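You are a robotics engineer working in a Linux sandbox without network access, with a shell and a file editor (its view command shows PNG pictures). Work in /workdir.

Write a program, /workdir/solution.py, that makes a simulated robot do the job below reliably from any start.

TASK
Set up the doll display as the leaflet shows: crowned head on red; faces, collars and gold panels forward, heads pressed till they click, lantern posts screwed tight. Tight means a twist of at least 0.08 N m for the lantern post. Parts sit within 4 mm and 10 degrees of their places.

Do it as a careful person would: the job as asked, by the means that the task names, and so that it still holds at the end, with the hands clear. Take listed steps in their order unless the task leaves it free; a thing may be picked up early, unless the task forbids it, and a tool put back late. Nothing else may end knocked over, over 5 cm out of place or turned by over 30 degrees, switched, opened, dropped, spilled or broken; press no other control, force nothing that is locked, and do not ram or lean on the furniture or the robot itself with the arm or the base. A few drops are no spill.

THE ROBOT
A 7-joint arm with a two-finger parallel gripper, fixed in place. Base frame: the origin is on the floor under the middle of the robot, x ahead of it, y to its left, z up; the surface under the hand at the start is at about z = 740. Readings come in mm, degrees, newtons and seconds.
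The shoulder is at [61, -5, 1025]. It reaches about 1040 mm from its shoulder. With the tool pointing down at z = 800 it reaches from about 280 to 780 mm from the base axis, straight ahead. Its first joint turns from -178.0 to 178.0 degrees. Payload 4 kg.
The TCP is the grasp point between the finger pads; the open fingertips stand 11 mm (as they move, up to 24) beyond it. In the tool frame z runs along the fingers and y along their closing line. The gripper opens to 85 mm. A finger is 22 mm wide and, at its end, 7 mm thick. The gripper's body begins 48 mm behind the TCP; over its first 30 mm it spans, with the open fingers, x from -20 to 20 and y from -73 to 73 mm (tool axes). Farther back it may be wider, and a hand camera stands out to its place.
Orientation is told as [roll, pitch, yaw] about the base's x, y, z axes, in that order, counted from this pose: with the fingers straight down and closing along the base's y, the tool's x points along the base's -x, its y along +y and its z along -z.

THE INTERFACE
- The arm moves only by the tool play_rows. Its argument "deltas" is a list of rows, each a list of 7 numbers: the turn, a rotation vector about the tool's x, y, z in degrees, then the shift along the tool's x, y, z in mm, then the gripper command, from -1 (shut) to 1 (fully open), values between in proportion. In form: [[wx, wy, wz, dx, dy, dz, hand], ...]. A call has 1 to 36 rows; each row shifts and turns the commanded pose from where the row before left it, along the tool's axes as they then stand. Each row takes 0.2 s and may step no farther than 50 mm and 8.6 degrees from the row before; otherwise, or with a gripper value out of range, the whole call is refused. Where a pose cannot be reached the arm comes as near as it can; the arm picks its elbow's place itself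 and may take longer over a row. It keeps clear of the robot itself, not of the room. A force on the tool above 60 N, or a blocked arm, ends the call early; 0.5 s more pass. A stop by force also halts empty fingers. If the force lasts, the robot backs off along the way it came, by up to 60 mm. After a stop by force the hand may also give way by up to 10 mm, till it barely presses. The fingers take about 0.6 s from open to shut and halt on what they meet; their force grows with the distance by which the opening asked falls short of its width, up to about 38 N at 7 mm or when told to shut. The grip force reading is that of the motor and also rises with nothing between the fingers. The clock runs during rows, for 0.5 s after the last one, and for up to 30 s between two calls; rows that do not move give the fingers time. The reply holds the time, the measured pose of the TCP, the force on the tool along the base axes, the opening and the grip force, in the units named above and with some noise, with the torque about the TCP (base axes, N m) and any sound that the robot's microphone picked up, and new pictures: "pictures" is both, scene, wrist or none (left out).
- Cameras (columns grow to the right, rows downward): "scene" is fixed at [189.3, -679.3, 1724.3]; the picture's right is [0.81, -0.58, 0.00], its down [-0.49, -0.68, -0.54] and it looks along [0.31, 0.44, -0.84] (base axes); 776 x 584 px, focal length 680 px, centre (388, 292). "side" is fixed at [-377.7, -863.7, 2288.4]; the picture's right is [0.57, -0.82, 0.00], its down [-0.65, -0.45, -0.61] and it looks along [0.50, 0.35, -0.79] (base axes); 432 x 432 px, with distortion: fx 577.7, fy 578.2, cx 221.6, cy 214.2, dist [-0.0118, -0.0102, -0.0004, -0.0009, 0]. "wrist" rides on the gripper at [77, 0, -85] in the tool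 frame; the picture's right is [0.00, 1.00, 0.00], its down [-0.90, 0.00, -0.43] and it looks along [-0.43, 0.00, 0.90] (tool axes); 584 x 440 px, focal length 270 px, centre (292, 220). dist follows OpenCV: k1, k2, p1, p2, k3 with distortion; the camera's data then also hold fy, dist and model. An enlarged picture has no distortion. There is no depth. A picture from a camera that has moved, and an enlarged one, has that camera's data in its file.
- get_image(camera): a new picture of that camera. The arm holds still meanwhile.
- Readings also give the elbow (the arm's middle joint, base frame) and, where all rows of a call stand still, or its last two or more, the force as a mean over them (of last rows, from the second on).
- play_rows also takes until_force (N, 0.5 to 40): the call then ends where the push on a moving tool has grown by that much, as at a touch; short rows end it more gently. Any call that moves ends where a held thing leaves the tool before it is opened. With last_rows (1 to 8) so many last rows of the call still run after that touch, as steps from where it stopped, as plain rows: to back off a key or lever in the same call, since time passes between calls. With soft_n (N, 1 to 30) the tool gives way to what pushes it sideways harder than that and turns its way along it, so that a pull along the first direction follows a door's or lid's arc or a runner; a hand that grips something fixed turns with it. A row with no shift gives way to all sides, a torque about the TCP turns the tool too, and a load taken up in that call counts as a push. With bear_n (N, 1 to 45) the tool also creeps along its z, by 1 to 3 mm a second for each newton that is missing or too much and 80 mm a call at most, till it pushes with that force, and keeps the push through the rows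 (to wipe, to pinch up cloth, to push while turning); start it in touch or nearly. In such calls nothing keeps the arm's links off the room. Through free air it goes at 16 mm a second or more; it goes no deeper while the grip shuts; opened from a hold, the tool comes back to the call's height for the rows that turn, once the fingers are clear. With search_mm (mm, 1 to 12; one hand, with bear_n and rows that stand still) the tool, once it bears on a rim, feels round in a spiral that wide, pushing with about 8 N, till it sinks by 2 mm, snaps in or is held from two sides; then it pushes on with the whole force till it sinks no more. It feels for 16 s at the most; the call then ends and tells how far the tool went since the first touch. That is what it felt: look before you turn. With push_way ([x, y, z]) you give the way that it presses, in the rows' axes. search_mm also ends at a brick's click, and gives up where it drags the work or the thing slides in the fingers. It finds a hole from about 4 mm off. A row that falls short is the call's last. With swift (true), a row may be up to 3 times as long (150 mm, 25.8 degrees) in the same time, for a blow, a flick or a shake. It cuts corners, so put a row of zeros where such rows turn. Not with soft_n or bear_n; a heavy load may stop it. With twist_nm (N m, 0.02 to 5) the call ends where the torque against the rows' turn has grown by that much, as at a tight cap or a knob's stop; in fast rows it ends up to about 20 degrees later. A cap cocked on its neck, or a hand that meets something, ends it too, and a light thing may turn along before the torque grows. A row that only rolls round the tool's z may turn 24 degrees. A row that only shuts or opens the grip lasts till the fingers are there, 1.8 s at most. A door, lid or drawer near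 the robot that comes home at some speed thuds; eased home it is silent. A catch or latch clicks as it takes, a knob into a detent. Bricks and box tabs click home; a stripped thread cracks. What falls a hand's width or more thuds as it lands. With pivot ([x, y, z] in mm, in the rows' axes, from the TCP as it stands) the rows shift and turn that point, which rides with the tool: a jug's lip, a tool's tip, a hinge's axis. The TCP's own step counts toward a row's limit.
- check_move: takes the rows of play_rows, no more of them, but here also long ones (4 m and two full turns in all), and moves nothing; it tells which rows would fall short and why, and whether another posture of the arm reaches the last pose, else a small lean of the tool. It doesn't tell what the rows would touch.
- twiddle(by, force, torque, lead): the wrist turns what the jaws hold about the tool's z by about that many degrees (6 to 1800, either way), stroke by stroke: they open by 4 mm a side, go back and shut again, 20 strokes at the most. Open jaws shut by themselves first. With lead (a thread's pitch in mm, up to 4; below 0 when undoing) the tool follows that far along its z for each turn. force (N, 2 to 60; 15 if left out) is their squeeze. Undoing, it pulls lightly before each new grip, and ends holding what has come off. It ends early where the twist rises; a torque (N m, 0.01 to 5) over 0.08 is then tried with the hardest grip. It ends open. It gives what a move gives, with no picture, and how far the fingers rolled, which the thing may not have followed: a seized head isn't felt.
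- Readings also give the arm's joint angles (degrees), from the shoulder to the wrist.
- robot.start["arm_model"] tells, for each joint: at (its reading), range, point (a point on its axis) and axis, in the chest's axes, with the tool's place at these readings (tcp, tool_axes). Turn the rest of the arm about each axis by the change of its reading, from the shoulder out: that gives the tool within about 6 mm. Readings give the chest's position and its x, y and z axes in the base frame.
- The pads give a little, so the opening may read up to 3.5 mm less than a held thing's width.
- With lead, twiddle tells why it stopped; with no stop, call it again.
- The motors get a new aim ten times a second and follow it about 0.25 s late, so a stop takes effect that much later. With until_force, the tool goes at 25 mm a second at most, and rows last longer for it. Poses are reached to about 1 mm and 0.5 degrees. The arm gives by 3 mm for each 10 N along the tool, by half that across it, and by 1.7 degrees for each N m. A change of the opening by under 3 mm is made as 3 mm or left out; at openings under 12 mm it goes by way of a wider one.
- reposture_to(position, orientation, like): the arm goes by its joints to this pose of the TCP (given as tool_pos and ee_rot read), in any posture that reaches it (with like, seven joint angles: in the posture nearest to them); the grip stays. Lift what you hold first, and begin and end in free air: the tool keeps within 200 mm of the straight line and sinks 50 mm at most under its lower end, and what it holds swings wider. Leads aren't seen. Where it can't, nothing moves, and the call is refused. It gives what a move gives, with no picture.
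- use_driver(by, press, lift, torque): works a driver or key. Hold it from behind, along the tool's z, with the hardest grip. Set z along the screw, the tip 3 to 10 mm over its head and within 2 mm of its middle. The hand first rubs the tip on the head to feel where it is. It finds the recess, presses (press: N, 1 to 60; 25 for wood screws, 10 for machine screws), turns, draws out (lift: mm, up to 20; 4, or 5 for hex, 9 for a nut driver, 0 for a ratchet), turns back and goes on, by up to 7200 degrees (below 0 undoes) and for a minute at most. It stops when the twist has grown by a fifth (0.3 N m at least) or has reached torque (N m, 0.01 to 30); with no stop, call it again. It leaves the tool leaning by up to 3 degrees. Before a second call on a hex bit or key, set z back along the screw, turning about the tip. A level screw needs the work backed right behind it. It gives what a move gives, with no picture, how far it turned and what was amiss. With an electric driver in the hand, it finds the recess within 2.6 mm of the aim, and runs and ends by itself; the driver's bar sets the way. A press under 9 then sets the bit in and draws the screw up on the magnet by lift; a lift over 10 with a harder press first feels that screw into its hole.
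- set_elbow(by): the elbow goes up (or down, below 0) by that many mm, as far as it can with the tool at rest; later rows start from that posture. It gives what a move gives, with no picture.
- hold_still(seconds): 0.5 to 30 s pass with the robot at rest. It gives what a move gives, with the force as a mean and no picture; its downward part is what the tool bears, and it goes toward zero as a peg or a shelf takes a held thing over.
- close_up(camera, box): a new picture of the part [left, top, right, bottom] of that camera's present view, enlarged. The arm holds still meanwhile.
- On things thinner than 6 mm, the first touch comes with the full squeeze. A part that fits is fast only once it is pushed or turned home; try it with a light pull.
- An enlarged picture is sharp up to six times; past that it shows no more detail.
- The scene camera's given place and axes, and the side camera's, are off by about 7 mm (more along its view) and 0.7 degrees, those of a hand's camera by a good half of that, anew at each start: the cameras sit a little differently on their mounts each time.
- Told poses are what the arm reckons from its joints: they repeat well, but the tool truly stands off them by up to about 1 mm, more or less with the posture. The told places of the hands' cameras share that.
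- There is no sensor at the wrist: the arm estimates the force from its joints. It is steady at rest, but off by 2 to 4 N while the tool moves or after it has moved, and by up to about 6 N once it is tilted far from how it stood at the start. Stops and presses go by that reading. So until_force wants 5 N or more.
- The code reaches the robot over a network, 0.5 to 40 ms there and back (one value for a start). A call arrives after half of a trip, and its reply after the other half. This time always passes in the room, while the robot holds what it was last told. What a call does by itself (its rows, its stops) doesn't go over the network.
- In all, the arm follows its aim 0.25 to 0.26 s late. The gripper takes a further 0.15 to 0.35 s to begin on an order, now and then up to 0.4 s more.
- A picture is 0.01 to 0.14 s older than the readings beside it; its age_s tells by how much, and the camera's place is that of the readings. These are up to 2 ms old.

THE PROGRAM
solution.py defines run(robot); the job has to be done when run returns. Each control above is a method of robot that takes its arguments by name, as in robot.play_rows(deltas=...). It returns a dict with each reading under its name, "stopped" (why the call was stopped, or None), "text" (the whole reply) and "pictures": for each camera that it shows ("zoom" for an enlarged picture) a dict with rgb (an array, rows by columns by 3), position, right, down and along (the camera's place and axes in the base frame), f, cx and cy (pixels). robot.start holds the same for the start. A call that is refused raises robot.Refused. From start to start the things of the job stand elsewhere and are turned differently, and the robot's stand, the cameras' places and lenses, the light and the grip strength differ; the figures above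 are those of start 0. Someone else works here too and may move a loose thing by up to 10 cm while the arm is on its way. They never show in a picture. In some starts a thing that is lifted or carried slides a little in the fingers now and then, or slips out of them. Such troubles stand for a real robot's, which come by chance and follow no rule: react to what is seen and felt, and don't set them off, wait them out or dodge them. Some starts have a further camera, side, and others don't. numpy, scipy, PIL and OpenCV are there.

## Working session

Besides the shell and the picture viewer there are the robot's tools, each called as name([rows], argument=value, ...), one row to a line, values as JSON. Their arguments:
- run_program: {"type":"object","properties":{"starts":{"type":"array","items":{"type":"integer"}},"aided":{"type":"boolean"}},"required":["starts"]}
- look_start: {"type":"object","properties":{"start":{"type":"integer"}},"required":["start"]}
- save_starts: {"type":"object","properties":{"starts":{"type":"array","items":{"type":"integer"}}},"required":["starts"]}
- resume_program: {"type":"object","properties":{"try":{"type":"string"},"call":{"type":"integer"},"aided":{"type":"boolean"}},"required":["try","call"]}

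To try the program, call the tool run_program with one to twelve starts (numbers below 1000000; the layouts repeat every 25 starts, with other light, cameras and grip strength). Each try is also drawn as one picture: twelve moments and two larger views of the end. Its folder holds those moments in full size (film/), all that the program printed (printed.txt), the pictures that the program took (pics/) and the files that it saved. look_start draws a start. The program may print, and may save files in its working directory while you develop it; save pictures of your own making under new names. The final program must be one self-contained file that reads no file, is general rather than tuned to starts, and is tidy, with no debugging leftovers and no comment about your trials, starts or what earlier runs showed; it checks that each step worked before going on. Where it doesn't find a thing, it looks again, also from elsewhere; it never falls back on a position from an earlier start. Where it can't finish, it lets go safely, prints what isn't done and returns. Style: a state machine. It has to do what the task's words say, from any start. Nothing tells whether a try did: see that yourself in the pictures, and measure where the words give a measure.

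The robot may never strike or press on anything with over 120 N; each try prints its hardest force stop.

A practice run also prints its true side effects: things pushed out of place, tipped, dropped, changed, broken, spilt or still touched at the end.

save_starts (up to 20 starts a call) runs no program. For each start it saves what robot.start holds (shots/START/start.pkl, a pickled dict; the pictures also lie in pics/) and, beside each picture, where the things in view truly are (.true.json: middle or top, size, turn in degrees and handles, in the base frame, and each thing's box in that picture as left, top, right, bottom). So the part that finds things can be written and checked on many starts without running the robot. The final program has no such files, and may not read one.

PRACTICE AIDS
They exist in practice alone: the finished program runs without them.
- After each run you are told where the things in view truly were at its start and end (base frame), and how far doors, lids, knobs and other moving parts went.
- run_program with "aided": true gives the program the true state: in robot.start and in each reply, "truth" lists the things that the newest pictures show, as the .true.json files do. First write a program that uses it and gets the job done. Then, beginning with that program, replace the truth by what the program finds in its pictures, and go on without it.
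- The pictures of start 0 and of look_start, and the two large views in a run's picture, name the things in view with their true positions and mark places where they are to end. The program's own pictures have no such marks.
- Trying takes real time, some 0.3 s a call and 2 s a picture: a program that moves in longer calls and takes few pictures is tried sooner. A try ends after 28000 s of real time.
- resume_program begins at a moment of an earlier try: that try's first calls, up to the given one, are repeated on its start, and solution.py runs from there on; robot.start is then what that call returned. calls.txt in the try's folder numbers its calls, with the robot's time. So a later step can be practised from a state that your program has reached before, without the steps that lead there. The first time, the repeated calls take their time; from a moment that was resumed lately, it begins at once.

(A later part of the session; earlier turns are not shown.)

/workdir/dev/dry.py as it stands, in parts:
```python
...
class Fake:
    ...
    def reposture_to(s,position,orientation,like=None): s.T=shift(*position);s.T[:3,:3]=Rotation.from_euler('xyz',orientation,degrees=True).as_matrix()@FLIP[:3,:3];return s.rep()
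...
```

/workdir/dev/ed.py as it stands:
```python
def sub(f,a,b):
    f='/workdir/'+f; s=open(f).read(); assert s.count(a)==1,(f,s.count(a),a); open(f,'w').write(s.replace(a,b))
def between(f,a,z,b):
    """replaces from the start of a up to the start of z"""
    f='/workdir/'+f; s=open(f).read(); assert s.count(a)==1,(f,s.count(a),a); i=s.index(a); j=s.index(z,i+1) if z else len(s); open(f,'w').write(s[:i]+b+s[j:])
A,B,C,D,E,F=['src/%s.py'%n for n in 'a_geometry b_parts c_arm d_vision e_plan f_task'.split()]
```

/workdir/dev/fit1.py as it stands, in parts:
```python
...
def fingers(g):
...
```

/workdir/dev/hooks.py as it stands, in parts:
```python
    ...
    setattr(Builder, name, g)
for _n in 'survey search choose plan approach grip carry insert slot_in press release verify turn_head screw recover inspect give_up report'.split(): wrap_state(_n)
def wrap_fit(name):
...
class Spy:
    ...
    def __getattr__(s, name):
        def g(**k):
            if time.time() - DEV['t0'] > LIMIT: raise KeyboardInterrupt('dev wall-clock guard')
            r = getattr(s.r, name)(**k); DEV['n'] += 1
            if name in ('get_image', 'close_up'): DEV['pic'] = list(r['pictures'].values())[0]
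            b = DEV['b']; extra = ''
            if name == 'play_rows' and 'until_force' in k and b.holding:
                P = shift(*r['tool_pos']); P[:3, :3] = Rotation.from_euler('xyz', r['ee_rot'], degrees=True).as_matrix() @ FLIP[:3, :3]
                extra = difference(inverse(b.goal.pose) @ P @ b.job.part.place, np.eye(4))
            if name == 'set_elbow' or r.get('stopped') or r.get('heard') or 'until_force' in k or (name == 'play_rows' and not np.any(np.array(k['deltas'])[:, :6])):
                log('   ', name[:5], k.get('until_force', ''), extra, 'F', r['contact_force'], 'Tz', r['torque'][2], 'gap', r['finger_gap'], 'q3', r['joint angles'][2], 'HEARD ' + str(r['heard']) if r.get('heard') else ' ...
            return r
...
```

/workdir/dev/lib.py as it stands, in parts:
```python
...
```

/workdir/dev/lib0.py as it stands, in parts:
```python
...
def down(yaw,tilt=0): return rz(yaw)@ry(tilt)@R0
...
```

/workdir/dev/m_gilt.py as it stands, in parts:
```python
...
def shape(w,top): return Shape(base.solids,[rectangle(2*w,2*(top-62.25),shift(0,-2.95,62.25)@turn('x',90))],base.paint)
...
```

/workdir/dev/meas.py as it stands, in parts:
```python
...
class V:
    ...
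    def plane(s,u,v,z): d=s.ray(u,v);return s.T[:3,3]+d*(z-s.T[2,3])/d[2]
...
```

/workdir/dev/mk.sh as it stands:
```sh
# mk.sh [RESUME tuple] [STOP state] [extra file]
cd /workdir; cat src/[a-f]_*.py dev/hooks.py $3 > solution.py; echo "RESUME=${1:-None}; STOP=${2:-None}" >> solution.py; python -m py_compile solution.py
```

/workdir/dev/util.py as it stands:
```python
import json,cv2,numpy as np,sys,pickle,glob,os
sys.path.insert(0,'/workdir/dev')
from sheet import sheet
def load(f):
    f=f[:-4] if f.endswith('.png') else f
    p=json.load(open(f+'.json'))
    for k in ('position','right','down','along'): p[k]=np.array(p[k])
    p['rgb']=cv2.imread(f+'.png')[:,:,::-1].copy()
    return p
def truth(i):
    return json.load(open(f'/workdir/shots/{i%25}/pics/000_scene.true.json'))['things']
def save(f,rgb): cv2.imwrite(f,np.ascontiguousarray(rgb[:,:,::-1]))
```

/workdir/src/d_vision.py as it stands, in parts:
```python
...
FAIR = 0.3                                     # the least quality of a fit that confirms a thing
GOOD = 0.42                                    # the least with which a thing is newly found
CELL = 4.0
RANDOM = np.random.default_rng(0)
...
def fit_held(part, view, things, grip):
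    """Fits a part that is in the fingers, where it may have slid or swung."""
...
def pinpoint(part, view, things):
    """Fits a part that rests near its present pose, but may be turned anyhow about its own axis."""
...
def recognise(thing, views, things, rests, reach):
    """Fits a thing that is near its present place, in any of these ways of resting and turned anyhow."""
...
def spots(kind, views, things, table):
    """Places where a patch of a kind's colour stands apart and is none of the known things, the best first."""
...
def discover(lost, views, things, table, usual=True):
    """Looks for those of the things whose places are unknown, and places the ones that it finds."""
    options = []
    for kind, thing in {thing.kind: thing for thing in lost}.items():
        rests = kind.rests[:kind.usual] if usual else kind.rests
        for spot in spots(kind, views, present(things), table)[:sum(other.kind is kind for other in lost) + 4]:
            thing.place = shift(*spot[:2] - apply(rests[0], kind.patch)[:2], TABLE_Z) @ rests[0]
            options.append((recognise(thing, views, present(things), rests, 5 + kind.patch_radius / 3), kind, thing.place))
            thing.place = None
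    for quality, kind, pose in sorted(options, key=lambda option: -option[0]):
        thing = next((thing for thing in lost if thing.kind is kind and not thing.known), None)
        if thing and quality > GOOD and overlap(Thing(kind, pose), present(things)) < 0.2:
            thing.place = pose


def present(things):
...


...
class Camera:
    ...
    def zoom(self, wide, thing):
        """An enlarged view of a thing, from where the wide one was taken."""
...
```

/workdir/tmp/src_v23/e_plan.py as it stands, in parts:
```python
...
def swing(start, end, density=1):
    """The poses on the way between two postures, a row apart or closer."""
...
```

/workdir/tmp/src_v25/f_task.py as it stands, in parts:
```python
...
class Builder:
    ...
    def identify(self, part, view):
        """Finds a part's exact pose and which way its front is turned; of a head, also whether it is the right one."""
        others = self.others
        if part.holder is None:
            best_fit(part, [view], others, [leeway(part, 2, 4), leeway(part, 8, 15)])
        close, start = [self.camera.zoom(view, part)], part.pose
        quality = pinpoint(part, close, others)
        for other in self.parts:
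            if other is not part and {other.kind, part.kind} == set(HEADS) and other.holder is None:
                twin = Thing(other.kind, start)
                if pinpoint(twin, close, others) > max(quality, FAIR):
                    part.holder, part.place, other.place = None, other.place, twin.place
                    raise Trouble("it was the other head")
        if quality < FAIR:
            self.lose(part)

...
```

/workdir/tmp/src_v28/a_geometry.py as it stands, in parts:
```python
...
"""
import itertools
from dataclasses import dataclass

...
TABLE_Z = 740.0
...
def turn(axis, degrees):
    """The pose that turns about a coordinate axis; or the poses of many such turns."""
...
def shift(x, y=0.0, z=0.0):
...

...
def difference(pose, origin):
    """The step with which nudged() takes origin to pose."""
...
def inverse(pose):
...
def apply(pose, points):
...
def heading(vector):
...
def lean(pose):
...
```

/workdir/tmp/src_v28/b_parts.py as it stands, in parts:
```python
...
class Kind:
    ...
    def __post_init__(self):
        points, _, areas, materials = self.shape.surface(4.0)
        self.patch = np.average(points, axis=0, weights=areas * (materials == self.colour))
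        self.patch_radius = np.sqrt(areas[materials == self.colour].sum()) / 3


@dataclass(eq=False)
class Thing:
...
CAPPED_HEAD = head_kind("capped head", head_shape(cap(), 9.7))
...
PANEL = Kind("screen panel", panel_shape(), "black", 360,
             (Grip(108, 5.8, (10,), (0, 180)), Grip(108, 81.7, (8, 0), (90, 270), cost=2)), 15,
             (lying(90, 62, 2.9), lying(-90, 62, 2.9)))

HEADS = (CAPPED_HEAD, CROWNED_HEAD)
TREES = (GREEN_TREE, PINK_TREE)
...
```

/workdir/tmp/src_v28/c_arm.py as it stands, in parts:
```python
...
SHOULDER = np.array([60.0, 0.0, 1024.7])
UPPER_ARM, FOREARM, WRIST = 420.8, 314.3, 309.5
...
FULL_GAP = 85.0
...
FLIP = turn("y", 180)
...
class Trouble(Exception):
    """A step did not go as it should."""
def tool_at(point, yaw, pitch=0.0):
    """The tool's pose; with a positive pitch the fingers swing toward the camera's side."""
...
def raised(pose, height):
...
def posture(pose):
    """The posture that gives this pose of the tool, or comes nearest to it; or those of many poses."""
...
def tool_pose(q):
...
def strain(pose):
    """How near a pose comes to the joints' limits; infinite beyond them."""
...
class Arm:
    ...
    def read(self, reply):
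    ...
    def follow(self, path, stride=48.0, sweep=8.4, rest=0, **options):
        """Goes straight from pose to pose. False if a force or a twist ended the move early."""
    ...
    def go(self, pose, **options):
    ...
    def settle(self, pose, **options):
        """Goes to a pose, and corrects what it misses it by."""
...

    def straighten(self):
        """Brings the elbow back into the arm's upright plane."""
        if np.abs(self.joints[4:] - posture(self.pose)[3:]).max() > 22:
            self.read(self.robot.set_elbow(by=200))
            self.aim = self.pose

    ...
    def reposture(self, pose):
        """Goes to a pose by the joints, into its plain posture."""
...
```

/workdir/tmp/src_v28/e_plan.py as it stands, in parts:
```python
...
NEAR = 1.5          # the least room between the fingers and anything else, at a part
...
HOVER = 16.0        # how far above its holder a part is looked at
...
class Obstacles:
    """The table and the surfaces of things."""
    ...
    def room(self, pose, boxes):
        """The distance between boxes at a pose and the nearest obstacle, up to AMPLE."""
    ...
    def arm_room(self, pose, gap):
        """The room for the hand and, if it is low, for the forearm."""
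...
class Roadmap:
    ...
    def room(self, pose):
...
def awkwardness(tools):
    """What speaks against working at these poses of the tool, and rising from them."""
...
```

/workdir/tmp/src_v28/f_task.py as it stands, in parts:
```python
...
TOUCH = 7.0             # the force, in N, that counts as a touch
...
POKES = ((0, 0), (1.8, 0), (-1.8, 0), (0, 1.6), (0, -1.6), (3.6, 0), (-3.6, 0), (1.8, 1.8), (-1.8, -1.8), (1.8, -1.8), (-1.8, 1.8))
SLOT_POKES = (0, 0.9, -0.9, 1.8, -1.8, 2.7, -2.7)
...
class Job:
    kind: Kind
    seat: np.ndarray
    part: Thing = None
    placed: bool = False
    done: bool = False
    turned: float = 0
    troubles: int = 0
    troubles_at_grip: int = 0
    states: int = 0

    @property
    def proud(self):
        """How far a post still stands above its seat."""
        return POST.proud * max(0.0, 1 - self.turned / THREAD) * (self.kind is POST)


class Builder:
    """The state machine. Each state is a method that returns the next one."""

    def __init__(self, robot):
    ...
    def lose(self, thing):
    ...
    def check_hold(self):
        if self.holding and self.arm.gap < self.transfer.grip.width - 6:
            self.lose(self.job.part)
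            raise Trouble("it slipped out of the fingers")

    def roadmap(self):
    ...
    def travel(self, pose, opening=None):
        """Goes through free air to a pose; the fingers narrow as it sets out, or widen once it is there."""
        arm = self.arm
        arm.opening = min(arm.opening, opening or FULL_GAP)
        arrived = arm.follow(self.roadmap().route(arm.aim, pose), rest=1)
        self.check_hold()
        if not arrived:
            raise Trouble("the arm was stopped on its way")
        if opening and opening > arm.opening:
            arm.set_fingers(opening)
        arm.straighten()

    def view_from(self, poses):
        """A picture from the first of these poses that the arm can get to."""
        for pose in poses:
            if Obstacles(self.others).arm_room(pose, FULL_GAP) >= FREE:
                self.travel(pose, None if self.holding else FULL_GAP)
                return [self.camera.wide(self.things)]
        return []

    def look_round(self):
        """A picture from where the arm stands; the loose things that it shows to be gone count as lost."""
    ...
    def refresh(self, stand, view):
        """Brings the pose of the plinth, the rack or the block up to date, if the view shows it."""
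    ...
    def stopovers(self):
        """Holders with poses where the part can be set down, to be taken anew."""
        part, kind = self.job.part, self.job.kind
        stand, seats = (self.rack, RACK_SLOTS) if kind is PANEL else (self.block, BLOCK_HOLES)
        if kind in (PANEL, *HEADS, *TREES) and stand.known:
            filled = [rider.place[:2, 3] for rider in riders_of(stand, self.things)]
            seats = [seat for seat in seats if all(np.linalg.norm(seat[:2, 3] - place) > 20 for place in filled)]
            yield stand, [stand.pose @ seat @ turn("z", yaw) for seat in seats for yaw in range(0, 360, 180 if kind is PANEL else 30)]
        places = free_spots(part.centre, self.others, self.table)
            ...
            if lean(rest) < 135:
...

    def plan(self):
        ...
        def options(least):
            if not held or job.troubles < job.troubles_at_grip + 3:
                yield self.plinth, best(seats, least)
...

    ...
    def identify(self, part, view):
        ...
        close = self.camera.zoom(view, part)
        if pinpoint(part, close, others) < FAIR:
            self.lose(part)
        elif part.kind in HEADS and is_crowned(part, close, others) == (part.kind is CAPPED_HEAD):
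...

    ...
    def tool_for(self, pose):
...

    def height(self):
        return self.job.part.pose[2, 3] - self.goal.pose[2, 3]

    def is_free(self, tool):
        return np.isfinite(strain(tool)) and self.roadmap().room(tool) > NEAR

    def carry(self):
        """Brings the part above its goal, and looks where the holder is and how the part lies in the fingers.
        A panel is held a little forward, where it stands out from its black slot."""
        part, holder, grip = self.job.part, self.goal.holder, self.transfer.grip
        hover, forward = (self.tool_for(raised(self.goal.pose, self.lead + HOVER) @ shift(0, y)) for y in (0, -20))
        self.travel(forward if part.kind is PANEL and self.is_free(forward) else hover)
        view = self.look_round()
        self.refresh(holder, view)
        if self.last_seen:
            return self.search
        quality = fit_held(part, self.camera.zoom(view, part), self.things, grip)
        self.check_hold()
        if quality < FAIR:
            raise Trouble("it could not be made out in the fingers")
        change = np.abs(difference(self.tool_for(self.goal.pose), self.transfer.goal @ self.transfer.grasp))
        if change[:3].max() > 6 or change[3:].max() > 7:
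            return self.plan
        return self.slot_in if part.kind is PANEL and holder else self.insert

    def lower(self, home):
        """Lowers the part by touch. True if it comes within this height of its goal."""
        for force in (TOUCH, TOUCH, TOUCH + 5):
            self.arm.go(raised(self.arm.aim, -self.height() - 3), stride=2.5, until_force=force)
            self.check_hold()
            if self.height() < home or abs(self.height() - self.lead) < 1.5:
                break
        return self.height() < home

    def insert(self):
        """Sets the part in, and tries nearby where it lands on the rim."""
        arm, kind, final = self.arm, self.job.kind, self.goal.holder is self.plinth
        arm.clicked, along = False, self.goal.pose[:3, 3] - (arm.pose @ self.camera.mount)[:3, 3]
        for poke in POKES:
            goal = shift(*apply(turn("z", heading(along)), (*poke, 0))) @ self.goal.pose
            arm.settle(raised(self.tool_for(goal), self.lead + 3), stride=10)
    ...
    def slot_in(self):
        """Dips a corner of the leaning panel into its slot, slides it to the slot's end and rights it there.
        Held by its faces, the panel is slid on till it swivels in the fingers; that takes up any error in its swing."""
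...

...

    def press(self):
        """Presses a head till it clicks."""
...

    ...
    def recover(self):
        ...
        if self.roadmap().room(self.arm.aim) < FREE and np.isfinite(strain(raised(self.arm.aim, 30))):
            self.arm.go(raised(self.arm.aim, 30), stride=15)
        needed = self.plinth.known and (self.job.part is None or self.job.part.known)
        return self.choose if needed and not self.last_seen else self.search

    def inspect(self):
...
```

```bash
cd /workdir && python - <<'EOF'
import sys;sys.path.insert(0,'dev')
from ed import *
# --- arm
sub(C,'''    def straighten(self):
        """Brings the elbow back into the arm's upright plane."""
        if np.abs(self.joints[4:] - posture(self.pose)[3:]).max() > 22:
''','''    @property
    def wound(self):
        """How far the wrist's joints are off the plain posture."""
        return np.abs(self.joints[4:] - posture(self.pose)[3:]).max()

    def straighten(self):
        """Brings the elbow back into the arm's upright plane."""
        if self.wound > 22:
''')
# --- parts
sub(B,'''        self.patch_radius = np.sqrt(areas[materials == self.colour].sum()) / 3
''','''        self.patch_radius = np.sqrt(areas[materials == self.colour].sum()) / 3
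        self.rest_groups = [rests for rests in (self.rests[:self.usual], self.rests[self.usual:]) if rests]
''')
sub(B,'''HEADS = (CAPPED_HEAD''','''BY_FACES = PANEL.grips[0]
HEADS = (CAPPED_HEAD''')
# --- vision
sub(D,'''        rests = kind.rests[:kind.usual] if usual else kind.rests
        for spot in spots(kind, views, present(things), table)[:sum(other.kind is kind for other in lost) + 4]:
            thing.place = shift(*spot[:2] - apply(rests[0], kind.patch)[:2], TABLE_Z) @ rests[0]
            options.append((recognise(thing, views, present(things), rests, 5 + kind.patch_radius / 3), kind, thing.place))
            thing.place = None
''','''        for spot in spots(kind, views, present(things), table)[:sum(other.kind is kind for other in lost) + 4]:
            for rests, odds in zip(kind.rest_groups, (1,) if usual else (1, 0.9)):
                thing.place = shift(*spot[:2] - apply(rests[0], kind.patch)[:2], TABLE_Z) @ rests[0]
                quality = recognise(thing, views, present(things), rests, 5 + kind.patch_radius / 3)
                options.append((odds * quality, kind, thing.place))
                thing.place = None
''')
sub(D,'''CELL = 4.0''','''SURE = 0.62                                    # the least with which no other pose needs to be tried
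CELL = 4.0''')
# --- task
sub(F,'''self.arm.gap < self.transfer.grip.width - 6:''','''self.arm.gap < max(self.transfer.grip.width - 6, 3):''')
sub(F,'''        arm.opening = min(arm.opening, opening or FULL_GAP)
        arrived''','''        if arm.wound > 110:
            self.unwind()
        arm.opening = min(arm.opening, opening or FULL_GAP)
        arrived''')
sub(F,'''    def view_from(self, poses):''','''    def unwind(self):
        """Takes the hand high, and the arm by its joints into its plain posture; the wrist is nearly straight there."""
        arm = self.arm
        home = tool_pose([np.clip(heading(arm.pose[:3, 3] - SHOULDER), -45, 75), 8, 92, 0, 25, 0])
        high = shift(*apply(home, (0, 0, -WRIST)) - apply(arm.aim, (0, 0, -WRIST))) @ arm.aim
        for pose in (raised(arm.aim, 80), high, home):
            with contextlib.suppress(Trouble):
                arm.go(pose)
        if arm.pose[2, 3] < 1050:
            raise Trouble("the hand could not be raised")
        arm.reposture(home)

    def view_from(self, poses):''')
sub(A,'import itertools\n','import contextlib\nimport itertools\n')
sub(F,'''        arm = self.arm
        arm.go(raised(arm.aim, max(0, 1110 - arm.aim[2, 3])))
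        bearing = np.clip(heading(arm.pose[:3, 3] - SHOULDER), -45, 75)
        arm.reposture(shift(*SHOULDER[:2]) @ turn("z", bearing) @ tool_at((480, 0, 1110), 180, 20))
''','''        self.unwind()
''')
sub(F,'''    @property
    def proud(self):''','''    @property
    def fumbles(self):
        """The troubles since the part was last taken."""
        return self.troubles - self.troubles_at_grip

    @property
    def proud(self):''')
sub(F,'''        if kind in (PANEL, *HEADS, *TREES) and stand.known:''','''        if stand.known and (kind is PANEL or kind in (*HEADS, *TREES) and not (self.holding and self.job.fumbles >= 3)):''')
sub(F,'''            if not held or job.troubles < job.troubles_at_grip + 3:''','''            if not held or job.fumbles < 3:''')
sub(F,'''        if pinpoint(part, close, others) < FAIR:
            self.lose(part)''','''        quality = pinpoint(part, close, others)
        for rests in part.kind.rest_groups if quality < SURE and part.holder is None else ():
            rival = Thing(part.kind, part.pose)
            recognise(rival, [close], others, rests, 6)
            if (trial := pinpoint(rival, close, others)) > 1.1 * quality:
                quality, part.pose = trial, rival.pose
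        if quality < GOOD:
            self.lose(part)''')
between(F,'    def height(self):','    def press(self):','''    def height(self):
        """How far the part's lowest point is above where it is to be."""
        return np.subtract(*(apply(thing.pose, thing.kind.shape.hull)[:, 2].min() for thing in (self.job.part, self.goal)))

    def is_free(self, tool):
        return np.isfinite(strain(tool)) and self.roadmap().room(tool) > NEAR

    def carry(self):
        """Brings the part above its goal, and looks where the holder is and how the part lies in the fingers.
        A panel that is held by its faces shows only its edge; that is left to touch."""
        part, holder, grip = self.job.part, self.goal.holder, self.transfer.grip
        self.travel(self.tool_for(raised(self.goal.pose, self.lead + HOVER)))
        view = self.look_round()
        self.refresh(holder, view)
        if self.last_seen:
            return self.search
        seen = grip is BY_FACES or fit_held(part, self.camera.zoom(view, part), self.things, grip) >= FAIR
        self.check_hold()
        if not seen:
            raise Trouble("it could not be made out in the fingers")
        change = np.abs(difference(self.tool_for(self.goal.pose), self.transfer.goal @ self.transfer.grasp))
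        if change[:3].max() > 6 or change[3:].max() > 7:
            return self.plan
        return self.slot_in if part.kind is PANEL and holder else self.insert

    def lower(self, home):
        """Lowers the part by touch. True if it comes within this height of its goal."""
        for force in (TOUCH, TOUCH, TOUCH + 5):
            self.arm.go(raised(self.arm.aim, -self.height() - 3), stride=2.5, until_force=force)
            self.check_hold()
            if self.height() < home or abs(self.height() - self.lead) < 1.2:
                break
        return self.height() < home

    def wiggle(self):
        """Works a part that sticks half-way round and to and fro, as it pushes it on."""
        start, angles = self.job.part.pose, np.arange(60, 721, 60)
        helix = [start @ shift(*apply(turn("z", angle), (1.4, 0, -angle / 160))) @ turn("z", 3 * np.sin(np.radians(angle / 2)))
                 for angle in angles]
        self.arm.follow([self.tool_for(pose) for pose in helix], until_force=2 * TOUCH)
        self.arm.go(self.tool_for(raised(start, self.job.part.pose[2, 3] - start[2, 3] + 1)))

    def insert(self):
        """Sets the part in, and tries nearby where it lands on the rim."""
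        arm, kind, final = self.arm, self.job.kind, self.goal.holder is self.plinth
        along, home = self.goal.pose[:3, 3] - (arm.pose @ self.camera.mount)[:3, 3], kind.proud * final + 2.5
        arm.clicked = False
        for poke in POKES:
            goal = shift(*apply(turn("z", heading(along)), (*poke, 0))) @ self.goal.pose
            arm.settle(raised(self.tool_for(goal), self.lead + 3), stride=10)
            if not self.lower(home) and self.height() < self.lead - 1.2:
                self.wiggle()
                self.lower(home)
            if self.height() < home or self.goal.holder is None:
                return self.press if kind in HEADS and final else self.release
            stuck = self.height() < self.lead - 4
            arm.go(raised(arm.aim, self.lead + 3 - self.height()), stride=10)
            if stuck:
                break
        raise Trouble("it did not go into its place")

    def slot_in(self):
        """Stands a corner of the leaning panel in its slot, slides it to the slot's end and rights it there.
        Held by its faces, the panel is slid on till it swivels in the fingers, and farther after each failure;
        that takes up any error in its swing."""
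        arm, part, grip = self.arm, self.job.part, self.transfer.grip
        early, late = (min(5 * self.job.fumbles, 10), 3) if grip is BY_FACES else (0, 0)
        inward = 6 + 1.9 * early

        def swivelled(angle):
            return part.place @ shift(0, 0, grip.height) @ turn("y", angle) @ shift(0, 0, -grip.height)

        def tool(angle, inward, depth, across=0.0, swivel=0.0):
            side = np.sign(angle)
            edge = side * PANEL.shape.bounds[1, 0]
            rim = self.goal.pose @ shift(edge - side * inward, across, self.lead)
            return rim @ turn("y", angle) @ shift(-edge, 0, -depth) @ inverse(swivelled(side * swivel))

        def righting(angle, across=0.0):
            depth, steepest = min(5, 0.7 * abs(angle)), angle + np.sign(angle) * early
            return [tool(angle, inward, depth, across)] + [
                tool(share * steepest, -1.3, depth, across, early + late * (1 - share)) for share in (1, 0.7, 0.4, 0.01)]

        def has_room(angle):
            obstacles = Obstacles(self.others)
            return self.is_free(tool(angle, inward, -9)) and self.is_free(tool(angle, -6, -7)) and all(
                np.isfinite(strain(pose)) and obstacles.arm_room(pose, arm.gap) > NEAR for pose in righting(angle))

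        leans = (side * size for size in (15, 11, 8, 5) for side in sorted((1, -1), key=lambda side: awkwardness(tool(side * size, 6, 0))))
        angle = next(filter(has_room, leans), None)
        if angle is None:
            raise Trouble("there is no room to lean it")
        # At a slight lean the lower edge meets the slot's far end before the corner reaches the floor.
        clear = max(0, self.lead - (82 - inward) * np.tan(np.radians(abs(angle))))
        for across in SLOT_POKES:
            arm.settle(tool(angle, inward, -9, across), stride=10)
            self.lower(clear + 2)
            if self.height() < self.lead - 3.5:
                part.pose = raised(part.pose, -max(0, self.height() - clear - 1))
                arm.follow(righting(angle, across), stride=3, sweep=2)
                part.place = swivelled(np.sign(angle) * (early + late))
                if self.lower(3):
                    return self.release
                break
        arm.go(raised(arm.aim, self.lead + HOVER - self.height()), stride=10)
        raise Trouble("it did not go into its place")

''')
sub(F,'''            self.arm.go(raised(self.arm.aim, 30), stride=15)
''','''            self.arm.go(raised(self.arm.aim, 30), stride=15)
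        if self.arm.wound > 45:
            self.unwind()
''')
s=open('dev/hooks.py').read()
s=s.replace("'q3', r['joint angles'][2],","'q3', r['joint angles'][2], np.round(r['joint angles']).astype(int) if name != 'play_rows' else '',").replace("if name == 'set_elbow' or","if name in ('set_elbow', 'reposture_to') or")
s=s.replace("recover inspect give_up report'","recover inspect give_up report unwind wiggle'")
open('dev/hooks.py','w').write(s)
EOF
grep -n "def between" -A8 dev/ed.py; grep -n "def press" -B4 -A3 src/f_task.py; cat dev/mk.sh; grep -n "tool_at" src/*.py
```

```text
3:def between(f,a,z,b):
4-    """replaces from the start of a up to the start of z"""
5-    f='/workdir/'+f; s=open(f).read(); assert s.count(a)==1,(f,s.count(a),a); i=s.index(a); j=s.index(z,i+1) if z else len(s); open(f,'w').write(s[:i]+b+s[j:])
6-A,B,C,D,E,F=['src/%s.py'%n for n in 'a_geometry b_parts c_arm d_vision e_plan f_task'.split()]
434-                break
435-        arm.go(raised(arm.aim, self.lead + HOVER - self.height()), stride=10)
436-        raise Trouble("it did not go into its place")
437-
438:    def press(self):
439-        """Presses a head till it clicks."""
440-        for force in (18, 24, 30):
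441-            if not self.arm.clicked:
# mk.sh [RESUME tuple] [STOP state] [extra file]
cd /workdir; cat src/[a-f]_*.py dev/hooks.py $3 > solution.py; echo "RESUME=${1:-None}; STOP=${2:-None}" >> solution.py; python -m py_compile solution.py
src/c_arm.py:19:def tool_at(point, yaw, pitch=0.0):
src/e_plan.py:149:        tool = turn("z", heading(target - SHOULDER)) @ turn("x", roll) @ tool_at((0, 0, 0), 180, tilt) @ turn("z", spin)
```

```bash
cd /workdir && python - <<'EOF'
import sys;sys.path.insert(0,'dev')
from ed import *
sub(F,'''        """How far the part's lowest point is above where it is to be."""
        return np.subtract(*(apply(thing.pose, thing.kind.shape.hull)[:, 2].min() for thing in (self.job.part, self.goal)))
''','''        return self.job.part.pose[2, 3] - self.goal.pose[2, 3]
''')
between(F,"        # At a slight lean","    def press(self):",'''        for across in SLOT_POKES:
            path = righting(angle, across)
            arm.settle(tool(angle, inward, -9, across), stride=10)
            arm.go(path[0], stride=2.5, until_force=TOUCH)
            self.check_hold()
            if arm.pose[2, 3] < path[0][2, 3] + 2:
                arm.follow(path[1:], stride=3, sweep=2)
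                part.place = swivelled(np.sign(angle) * (early + late))
                if self.lower(2.5) or self.height() < self.lead - 6:
                    return self.release
                break
        arm.go(raised(arm.aim, HOVER + 5), stride=10)
        raise Trouble("it did not go into its place")

''')
sub(F,"Stands a corner of the leaning panel in its slot","Dips a corner of the leaning panel into its slot")
EOF
cat > /tmp/x_flip.py <<'EOF'
def run(robot):
    b = DEV['b'] = Builder(Spy(robot)); arm = b.arm
    def J(tag): print(tag, np.round(arm.joints).astype(int), 'wound %.0f' % arm.wound, arm.pose[:3, 3].round(0), round(arm.reply['clock']))
    def force(q, like):
        pose = tool_pose(q); o = Rotation.from_matrix((pose @ FLIP)[:3, :3]).as_euler("xyz", degrees=True)
        arm.read(arm.robot.reposture_to(position=pose[:3, 3].tolist(), orientation=o.tolist(), like=like)); arm.aim = arm.pose
    J('start'); b.unwind(); J('home')
    for q, like, low in (([10, 8, 92, 40, 25, 20], [10, 8, 0, 92, -140, -25, -160], [10, 20, 80, 40, 75, 20]),
                         ([10, 8, 92, -60, 25, 100], [10, 8, 0, 92, 120, -25, -80], [0, 40, 50, -10, 70, 40]),
                         ([10, 8, 92, 20, 25, -30], [10, 8, 0, 92, -160, -25, 150], [40, 15, 100, 20, 55, -57])):
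        try:
            force(q, like); J('flipped')
            try: arm.go(tool_pose(low))
            except Trouble as e: print(e)
            J('low'); arm.straighten(); J('straight'); b.unwind(); J('unwound')
        except Exception as e: print('FAIL', repr(e)); J('after')
    # the poses at which start 65 went wrong
    try:
        for q in ([-18, 25, 85, -101, 27, 134], [-19, 28, 88, -104, 22, 139], [19, 20, 80, 42, 59, 20]):
            arm.follow([tool_pose(x) for x in np.linspace(posture(arm.aim), q, 20)]); J('at'); arm.straighten(); J('  str')
    except Trouble as e: print(e); J('after')
EOF
bash dev/mk.sh None None /tmp/x_flip.py; cd dev; python -c "
from lib import *
for q in ([10, 20, 80, 40, 75, 20],[0, 40, 50, -10, 70, 40],[40, 15, 100, 20, 55, -57],[-18, 25, 85, -101, 27, 134], [-19, 28, 88, -104, 22, 139], [19, 20, 80, 42, 59, 20],[0,8,92,0,25,0]): print(tool_pose(q)[:3,3],180-lean(tool_pose(q)))"
```

```text
[ 578.45 -103.71 1126.1 ] 39.31772919002819
[ 750.64   50.5  1060.64] 22.268744495296914
[ 463.5   225.38 1007.39] 19.942511059699513
[ 807.82  -97.95 1229.45] 77.094665894012
[ 806.01 -137.89 1157.88] 71.03460940974304
[ 662.6    19.75 1143.71] 44.212588609091
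[ 681.62    0.   1209.31] 54.999999999999986
```

run_program(starts=[0], aided=true)

```text
start 0: the program ran to its end; ended at 105 s after 31 calls; force stops 0; side effects: none; picture: runs/029_start0/film.png
truly, at the start (base frame, mm): doll plinth middle [561.0, -25.0, 768.0], turned -93.0 degrees; screen panel middle [524.0, 215.0, 806.0], turned -91.0 degrees; screen panel middle [574.0, 214.0, 806.0], turned -91.0 degrees; screen panel middle [624.0, 214.0, 806.0], turned -91.0 degrees; rush mat middle [399.0, -148.0, 747.0], turned -124.0 degrees; blue doll body middle [461.0, 368.0, 761.0], turned -108.0 degrees; tree tub middle [470.0, -246.0, 753.0], turned -126.0 degrees; green toy tree middle [641.0, -446.0, 775.0], turned 40.0 degrees; lantern globe middle [743.0, -135.0, 757.0], turned 59.0 degrees; rush mat middle [373.0, 174.0, 747.0], turned -149.0 degrees; red doll body middle [612.0, 368.0, 761.0], turned -112.0 degrees; tree tub middle [379.0, -289.0, 753.0], turned -85.0 degrees; pink toy tree middle [413.0, -52.0, 775.0], turned 61.0 degrees; lantern globe middle [341.0, -32.0, 757.0], turned -2.0 degrees; capped doll head middle [447.0, -441.0, 754.0], turned 18.0 degrees; lantern post middle [642.0, -355.0, 752.0], turned 171.0 degrees
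truly, at the end (base frame, mm): doll plinth middle [561.0, -25.0, 768.0], turned -93.0 degrees; screen panel middle [524.0, 215.0, 806.0], turned -91.0 degrees; screen panel middle [574.0, 214.0, 806.0], turned -91.0 degrees; screen panel middle [624.0, 214.0, 806.0], turned -91.0 degrees; rush mat middle [399.0, -148.0, 747.0], turned -124.0 degrees; blue doll body middle [461.0, 368.0, 761.0], turned -108.0 degrees; tree tub middle [470.0, -246.0, 753.0], turned -126.0 degrees; green toy tree middle [641.0, -446.0, 775.0], turned 40.0 degrees; lantern globe middle [743.0, -135.0, 757.0], turned 59.0 degrees; rush mat middle [373.0, 174.0, 747.0], turned -149.0 degrees; red doll body middle [612.0, 368.0, 761.0], turned -112.0 degrees; tree tub middle [379.0, -289.0, 753.0], turned -85.0 degrees; pink toy tree middle [413.0, -52.0, 775.0], turned 61.0 degrees; lantern globe middle [341.0, -32.0, 757.0], turned -2.0 degrees; capped doll head middle [447.0, -441.0, 754.0], turned 18.0 degrees; lantern post middle [642.0, -355.0, 752.0], turned 171.0 degrees
start [  11   30   43   84  -21   74 -146] wound 21 [ 528. -129.  986.] 0
home [-16   8   0  92   0  25   0] wound 1 [ 660. -166. 1209.] 8
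flipped [   6    8   -5   92 -139  -25 -160] wound 181 [ 692.   26. 1240.] 17
low [  12   20    4   80 -141  -74 -159] wound 181 [ 578. -103. 1126.] 19
straight [  12   20    4   80 -141  -74 -159] wound 181 [ 578. -103. 1126.] 19
unwound [-10   8   2  92  -1  25   1] wound 1 [ 669. -121. 1210.] 33
flipped [ 10   8   0  92 120 -25 -80] wound 180 [ 664.  222. 1274.] 40
low [  12   41   29   51  148  -74 -130] wound 170 [ 750.   51. 1060.] 42
straight [   8   40   19   51  155  -72 -133] wound 173 [ 750.   51. 1060.] 44
unwound [ 3  8 -2 92  0 25  0] wound 1 [ 680.   46. 1209.] 58
flipped [   8    8   -2   92 -159  -25  149] wound 179 [ 681.   64. 1217.] 66
low [  31   15  -11  100 -156  -56  120] wound 177 [ 463.  226. 1007.] 68
straight [  31   16  -11  100 -156  -56  120] wound 177 [ 464.  225. 1007.] 69
unwound [29  8  0 92 -1 25  1] wound 0 [ 602.  303. 1209.] 82
at [-52  37 -60  84 -43   0 100] wound 59 [ 807.  -97. 1230.] 88
  str [-52  37 -60  84 -43   0 100] wound 59 [ 807.  -98. 1230.] 88
at [-48  37 -50  87 -43  -2  98] wound 60 [ 806. -139. 1158.] 94
  str [-42  33 -38  87  70  -5 -20] wound 173 [ 806. -139. 1159.] 99
at [-17  32 -62  79  72  79   5] wound 30 [ 662.   20. 1144.] 104
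  str [ -5  24 -37  80  58  68  11] wound 16 [ 662.   20. 1144.] 105
```

```bash
cd /workdir
cat dev/dry.py | head -60
```

```text
"""dry.py [seed] layouts... : the state machine on a kinematic robot with perfect sight. seed>0 scatters the loose parts anew"""
import os;os.environ['OMP_NUM_THREADS']=os.environ['OPENBLAS_NUM_THREADS']='1'
import sys,glob,pickle,time,traceback
for f in sorted(glob.glob('/workdir/src/[a-f]_*.py')): exec(compile(open(f).read(),f,'exec'))
np.set_printoptions(precision=1,suppress=True,linewidth=170)
KINDS={k.name:k for k in list(globals().values()) if isinstance(k,Kind)}
WORLDS=pickle.load(open('/workdir/tmp/worlds.pkl','rb'));RNG=np.random.default_rng(0);VERBOSE=os.environ.get('V')
class Fake:
    class Refused(Exception): pass
    def __init__(s):
        s.T=tool_at((540,0,1110),180,20);s.gap=85;s.clock=0;s.rolled=0;s.least=(99,'');s.start=s.rep()
    def rep(s,**k):
        return {'clock':s.clock,'tool_pos':list(s.T[:3,3]),'ee_rot':list(Rotation.from_matrix((s.T@FLIP)[:3,:3]).as_euler('xyz',degrees=True)),'contact_force':[0,0,0],'torque':[0,0,0.3*(s.gap<25 and s.rolled>2*1500)],'finger_gap':s.gap,'joint angles':list(np.insert(posture(s.T),2,0)),'stopped':None,**k}
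    def play_rows(s,deltas,until_force=None,**k):
        b=s.b;s.clock+=.5;others=Obstacles([t for t in b.things if t is not b.job.part])
        for d in deltas:
            assert np.linalg.norm(d[3:6])<=50 and (np.linalg.norm(d[:3])<=8.6 or (np.abs(d[:2]).max()<1e-3 and abs(d[2])<=24)),d
            T=s.T@motion(np.r_[d[3:6],d[:3]]);q=posture(T);s.clock+=.2
            if q[2]<3 or q[2]>147 or q[4]>119 or abs(q[5])>180: return s.rep(**{'out of reach':1})
            if b.state=='slot_in' and until_force and not getattr(s,'dip',0)==b.job.states+1000*id(b.job): s.dip=b.job.states+1000*id(b.job);b.lean=round(lean(T@b.job.part.place))
            s.T=T;s.gap=(d[6]+1)*42.5
            if s.gap<1: s.gap=POST.grips[0].width if b.state=='screw' else b.transfer.grip.width
            s.rolled=(s.rolled+np.linalg.norm(d[:3]))*(b.state=='screw')
            s.least=min(s.least,(round(float(others.arm_room(T,s.gap)),1),b.state+' '+b.job.kind.name))
            if until_force and b.holding:
                h=(T@b.job.part.place)[2,3]-b.goal.pose[2,3]-b.job.kind.proud*(b.goal.holder is b.plinth and until_force<15)
                if h<0: s.T=raised(T,-h);return s.rep(stopped='force',heard='snap' if until_force>15 else None)
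        return s.rep()
    def set_elbow(s,by): return s.rep()
    def reposture_to(s,position,orientation,like=None): s.T=shift(*position);s.T[:3,:3]=Rotation.from_euler('xyz',orientation,degrees=True).as_matrix()@FLIP[:3,:3];return s.rep()
def jiggle(t,s): t.pose=t.pose if t.holder is not None and not isinstance(t.holder,Arm) else nudged(t.pose,RNG.normal(size=6)*s)
def fit(*a,**k): return 0.8
def fit_held(part,*a): jiggle(part,[.4,.4,.4,.5,.5,.3]);return .8
Camera.wide=Camera.zoom=lambda *a:None
Builder.look_round=lambda s:None
Builder.refresh=lambda s,t,v:t and jiggle(t,[.3,.3,0,0,0,.1])
Builder.identify=lambda s,t,v:jiggle(t,[.5,.5,0,0,0,.3])
Builder.is_seated=lambda *a:True
def spin(*a): pass
_fv=front_views;FV=[]
def front_views(t,*a):
    r=_fv(t,*a);d=(inverse(t.pose)@r[0]@CAMERA)[:3,3]-t.kind.shape.centre;FV.append('%d@%d'%(angle_between(d,UP),bearing(*d[:2])));return r
def wrap_state(name):
    f=getattr(Builder,name)
    def g(self):
        self.state=name
        try: r=f(self)
        except Exception as e:
            self.notes.append('!%s %s: %s'%(name,self.job.kind.name,e))
            if not isinstance(e,Trouble): traceback.print_exc()
            if not hasattr(self,'first'): self.first=1;pickle.dump((dump(self),name),open('/workdir/tmp/fail%d.pkl'%self.layout,'wb'))
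            raise
        if name=='plan':
            tr=self.transfer;t=[round(180-lean(p@tr.grasp)) for p in (self.job.part.pose,tr.goal)]
            if VERBOSE: print(self.job.kind.name,self.goal.holder and self.goal.holder.kind.name,t,'cost %.1f'%tr.cost,tr.gaps)
        if name=='slot_in': self.notes.append('lean %d%s'%(self.lean,'w'*(self.transfer.grip.width>50)))
        if name=='release' and self.goal.holder is not self.plinth: self.notes.append('park %s %s'%(self.job.kind.name[-5:],self.goal.holder.kind.name if self.goal.holder else round(lean(self.goal.pose))))
        return r
    setattr(Builder,name,g)
for n in 'choose plan approach grip carry insert slot_in press release verify screw recover inspect give_up'.split(): wrap_state(n)
```

```bash
cd /workdir && cat dev/all.sh; bash dev/all.sh 1 2>&1 | tail -30 | cut -c1-170
```

```text
cd /workdir/dev; (python dry.py ${1:-0} $(seq 0 2 24) > /tmp/d0.txt 2>&1 & python dry.py ${1:-0} $(seq 1 2 23) > /tmp/d1.txt 2>&1; wait); cat /tmp/d0.txt /tmp/d1.txt | sort -n | cut -c1-220
0 ok sim 592 cpu 9 least 1.1 press capped head | park  head 90; lean 15 x3 front 42@-32 42@33 41@1 47@0 41@0 43@-54
1 ok sim 557 cpu 6 least 1.8 press crowned head | park  post 91; lean 15 x3 front 42@-21 42@-29 47@0 41@0 43@0 43@-42
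2 ok sim 596 cpu 6 least 2.1 grip capped head | park  head block; lean 15 x3 front 41@3 41@7 40@2 41@0 36@0 40@18
3 ok sim 560 cpu 5 least 2.5 grip lantern post | lean 15 x3 front 42@-32 42@34 41@1 47@0 41@0 43@-54
4 FAIL sim 368 cpu 19 least 2.1 grip lantern post | park  post 91 x2; !plan crowned head: there is no room to grasp it x10 front 41@-21
5 ok sim 530 cpu 4 least 2.9 grip crowned head | lean 15 x3 front 42@-24 41@-7 47@-2 41@-4 43@-3 43@-46
6 FAIL sim 378 cpu 16 least 2.3 insert mat | park mat 0; !plan blue body: there is no room to grasp it x10 front
7 ok sim 621 cpu 10 least 2.7 grip lantern post | park  head 90; park  head block; lean 15w; lean 15 x2 front 40@5 40@2 41@-2 43@-1 41@0 40@3
8 ok sim 576 cpu 5 least 2.1 grip lantern post | park  post 91; lean 15 x3 front 42@32 42@23 47@1 41@3 43@2 43@45
9 ok sim 532 cpu 9 least 2.5 grip capped head | park  post 91; park  head block; lean 15w; lean 15 x2 front 41@-1 41@-4 43@1 40@-2 40@-1 41@-3
10 ok sim 543 cpu 5 least 2.2 grip lantern post | lean 15 x3 front 42@-19 42@-28 47@0 41@0 43@1 43@-41
11 ok sim 568 cpu 7 least 2.0 grip lantern post | park  post 91; lean 15 x3 front 42@-36 42@30 41@-2 47@-1 41@-2 43@51
12 ok sim 600 cpu 7 least 2.5 insert green tree | park  post 91; park  head 90; lean 15 x3 front 41@-31 42@36 41@2 47@1 41@2 41@-35
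13 ok sim 548 cpu 4 least 2.9 grip lantern post | lean 15 x3 front 41@-34 42@32 41@0 47@0 41@0 41@37
14 FAIL sim 349 cpu 6 least 4.0 insert lantern post | park  post 91 x2; !plan mat: there is no room to grasp it x10 front
15 ok sim 603 cpu 5 least 2.7 grip lantern post | lean 15w; lean 15 x2 front 40@0 40@-3 39@0 43@3 41@2 40@-1
16 ok sim 551 cpu 5 least 3.0 grip lantern post | lean 15 x3 front 42@-30 42@35 41@1 47@0 41@2 43@-52
17 ok sim 562 cpu 7 least 1.8 release lantern post | park  post 91; park  head 90; lean 15 x3 front 41@-22 42@-29 47@0 41@0 43@1 41@-25
18 ok sim 539 cpu 6 least 1.7 grip lantern post | park  post 91; park  head 90; lean 15w; lean 15 x2 front 41@36 41@28 41@-5 41@5 43@3 41@31
19 ok sim 647 cpu 7 least 1.1 press capped head | park  post 91; lean 15 x3 front 40@3 40@0 48@0 43@1 42@0 40@2
20 ok sim 596 cpu 8 least 2.0 grip mat | park  post 91 x2; lean 15 x3 front 41@36 41@28 48@-1 48@1 43@4 41@32
21 ok sim 638 cpu 6 least 1.1 press capped head | park  head block; lean 15 x3 front 41@-3 40@0 39@2 40@-2 42@1 40@2
22 ok sim 617 cpu 6 least 2.1 grip lantern post | park  head 90 x2; lean 15 x3 front 41@-32 41@36 41@1 47@0 41@2 41@-36
23 ok sim 536 cpu 5 least 1.9 grip lantern post | lean 15w; lean 15 x2 front 42@-25 42@-34 48@2 48@-1 43@-4 43@-47
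24 ok sim 702 cpu 9 least 1.2 press capped head | park  head 90; lean 15 x2; lean 8 front 40@79 40@-78 16@-9 12@0 16@9 40@-94
```

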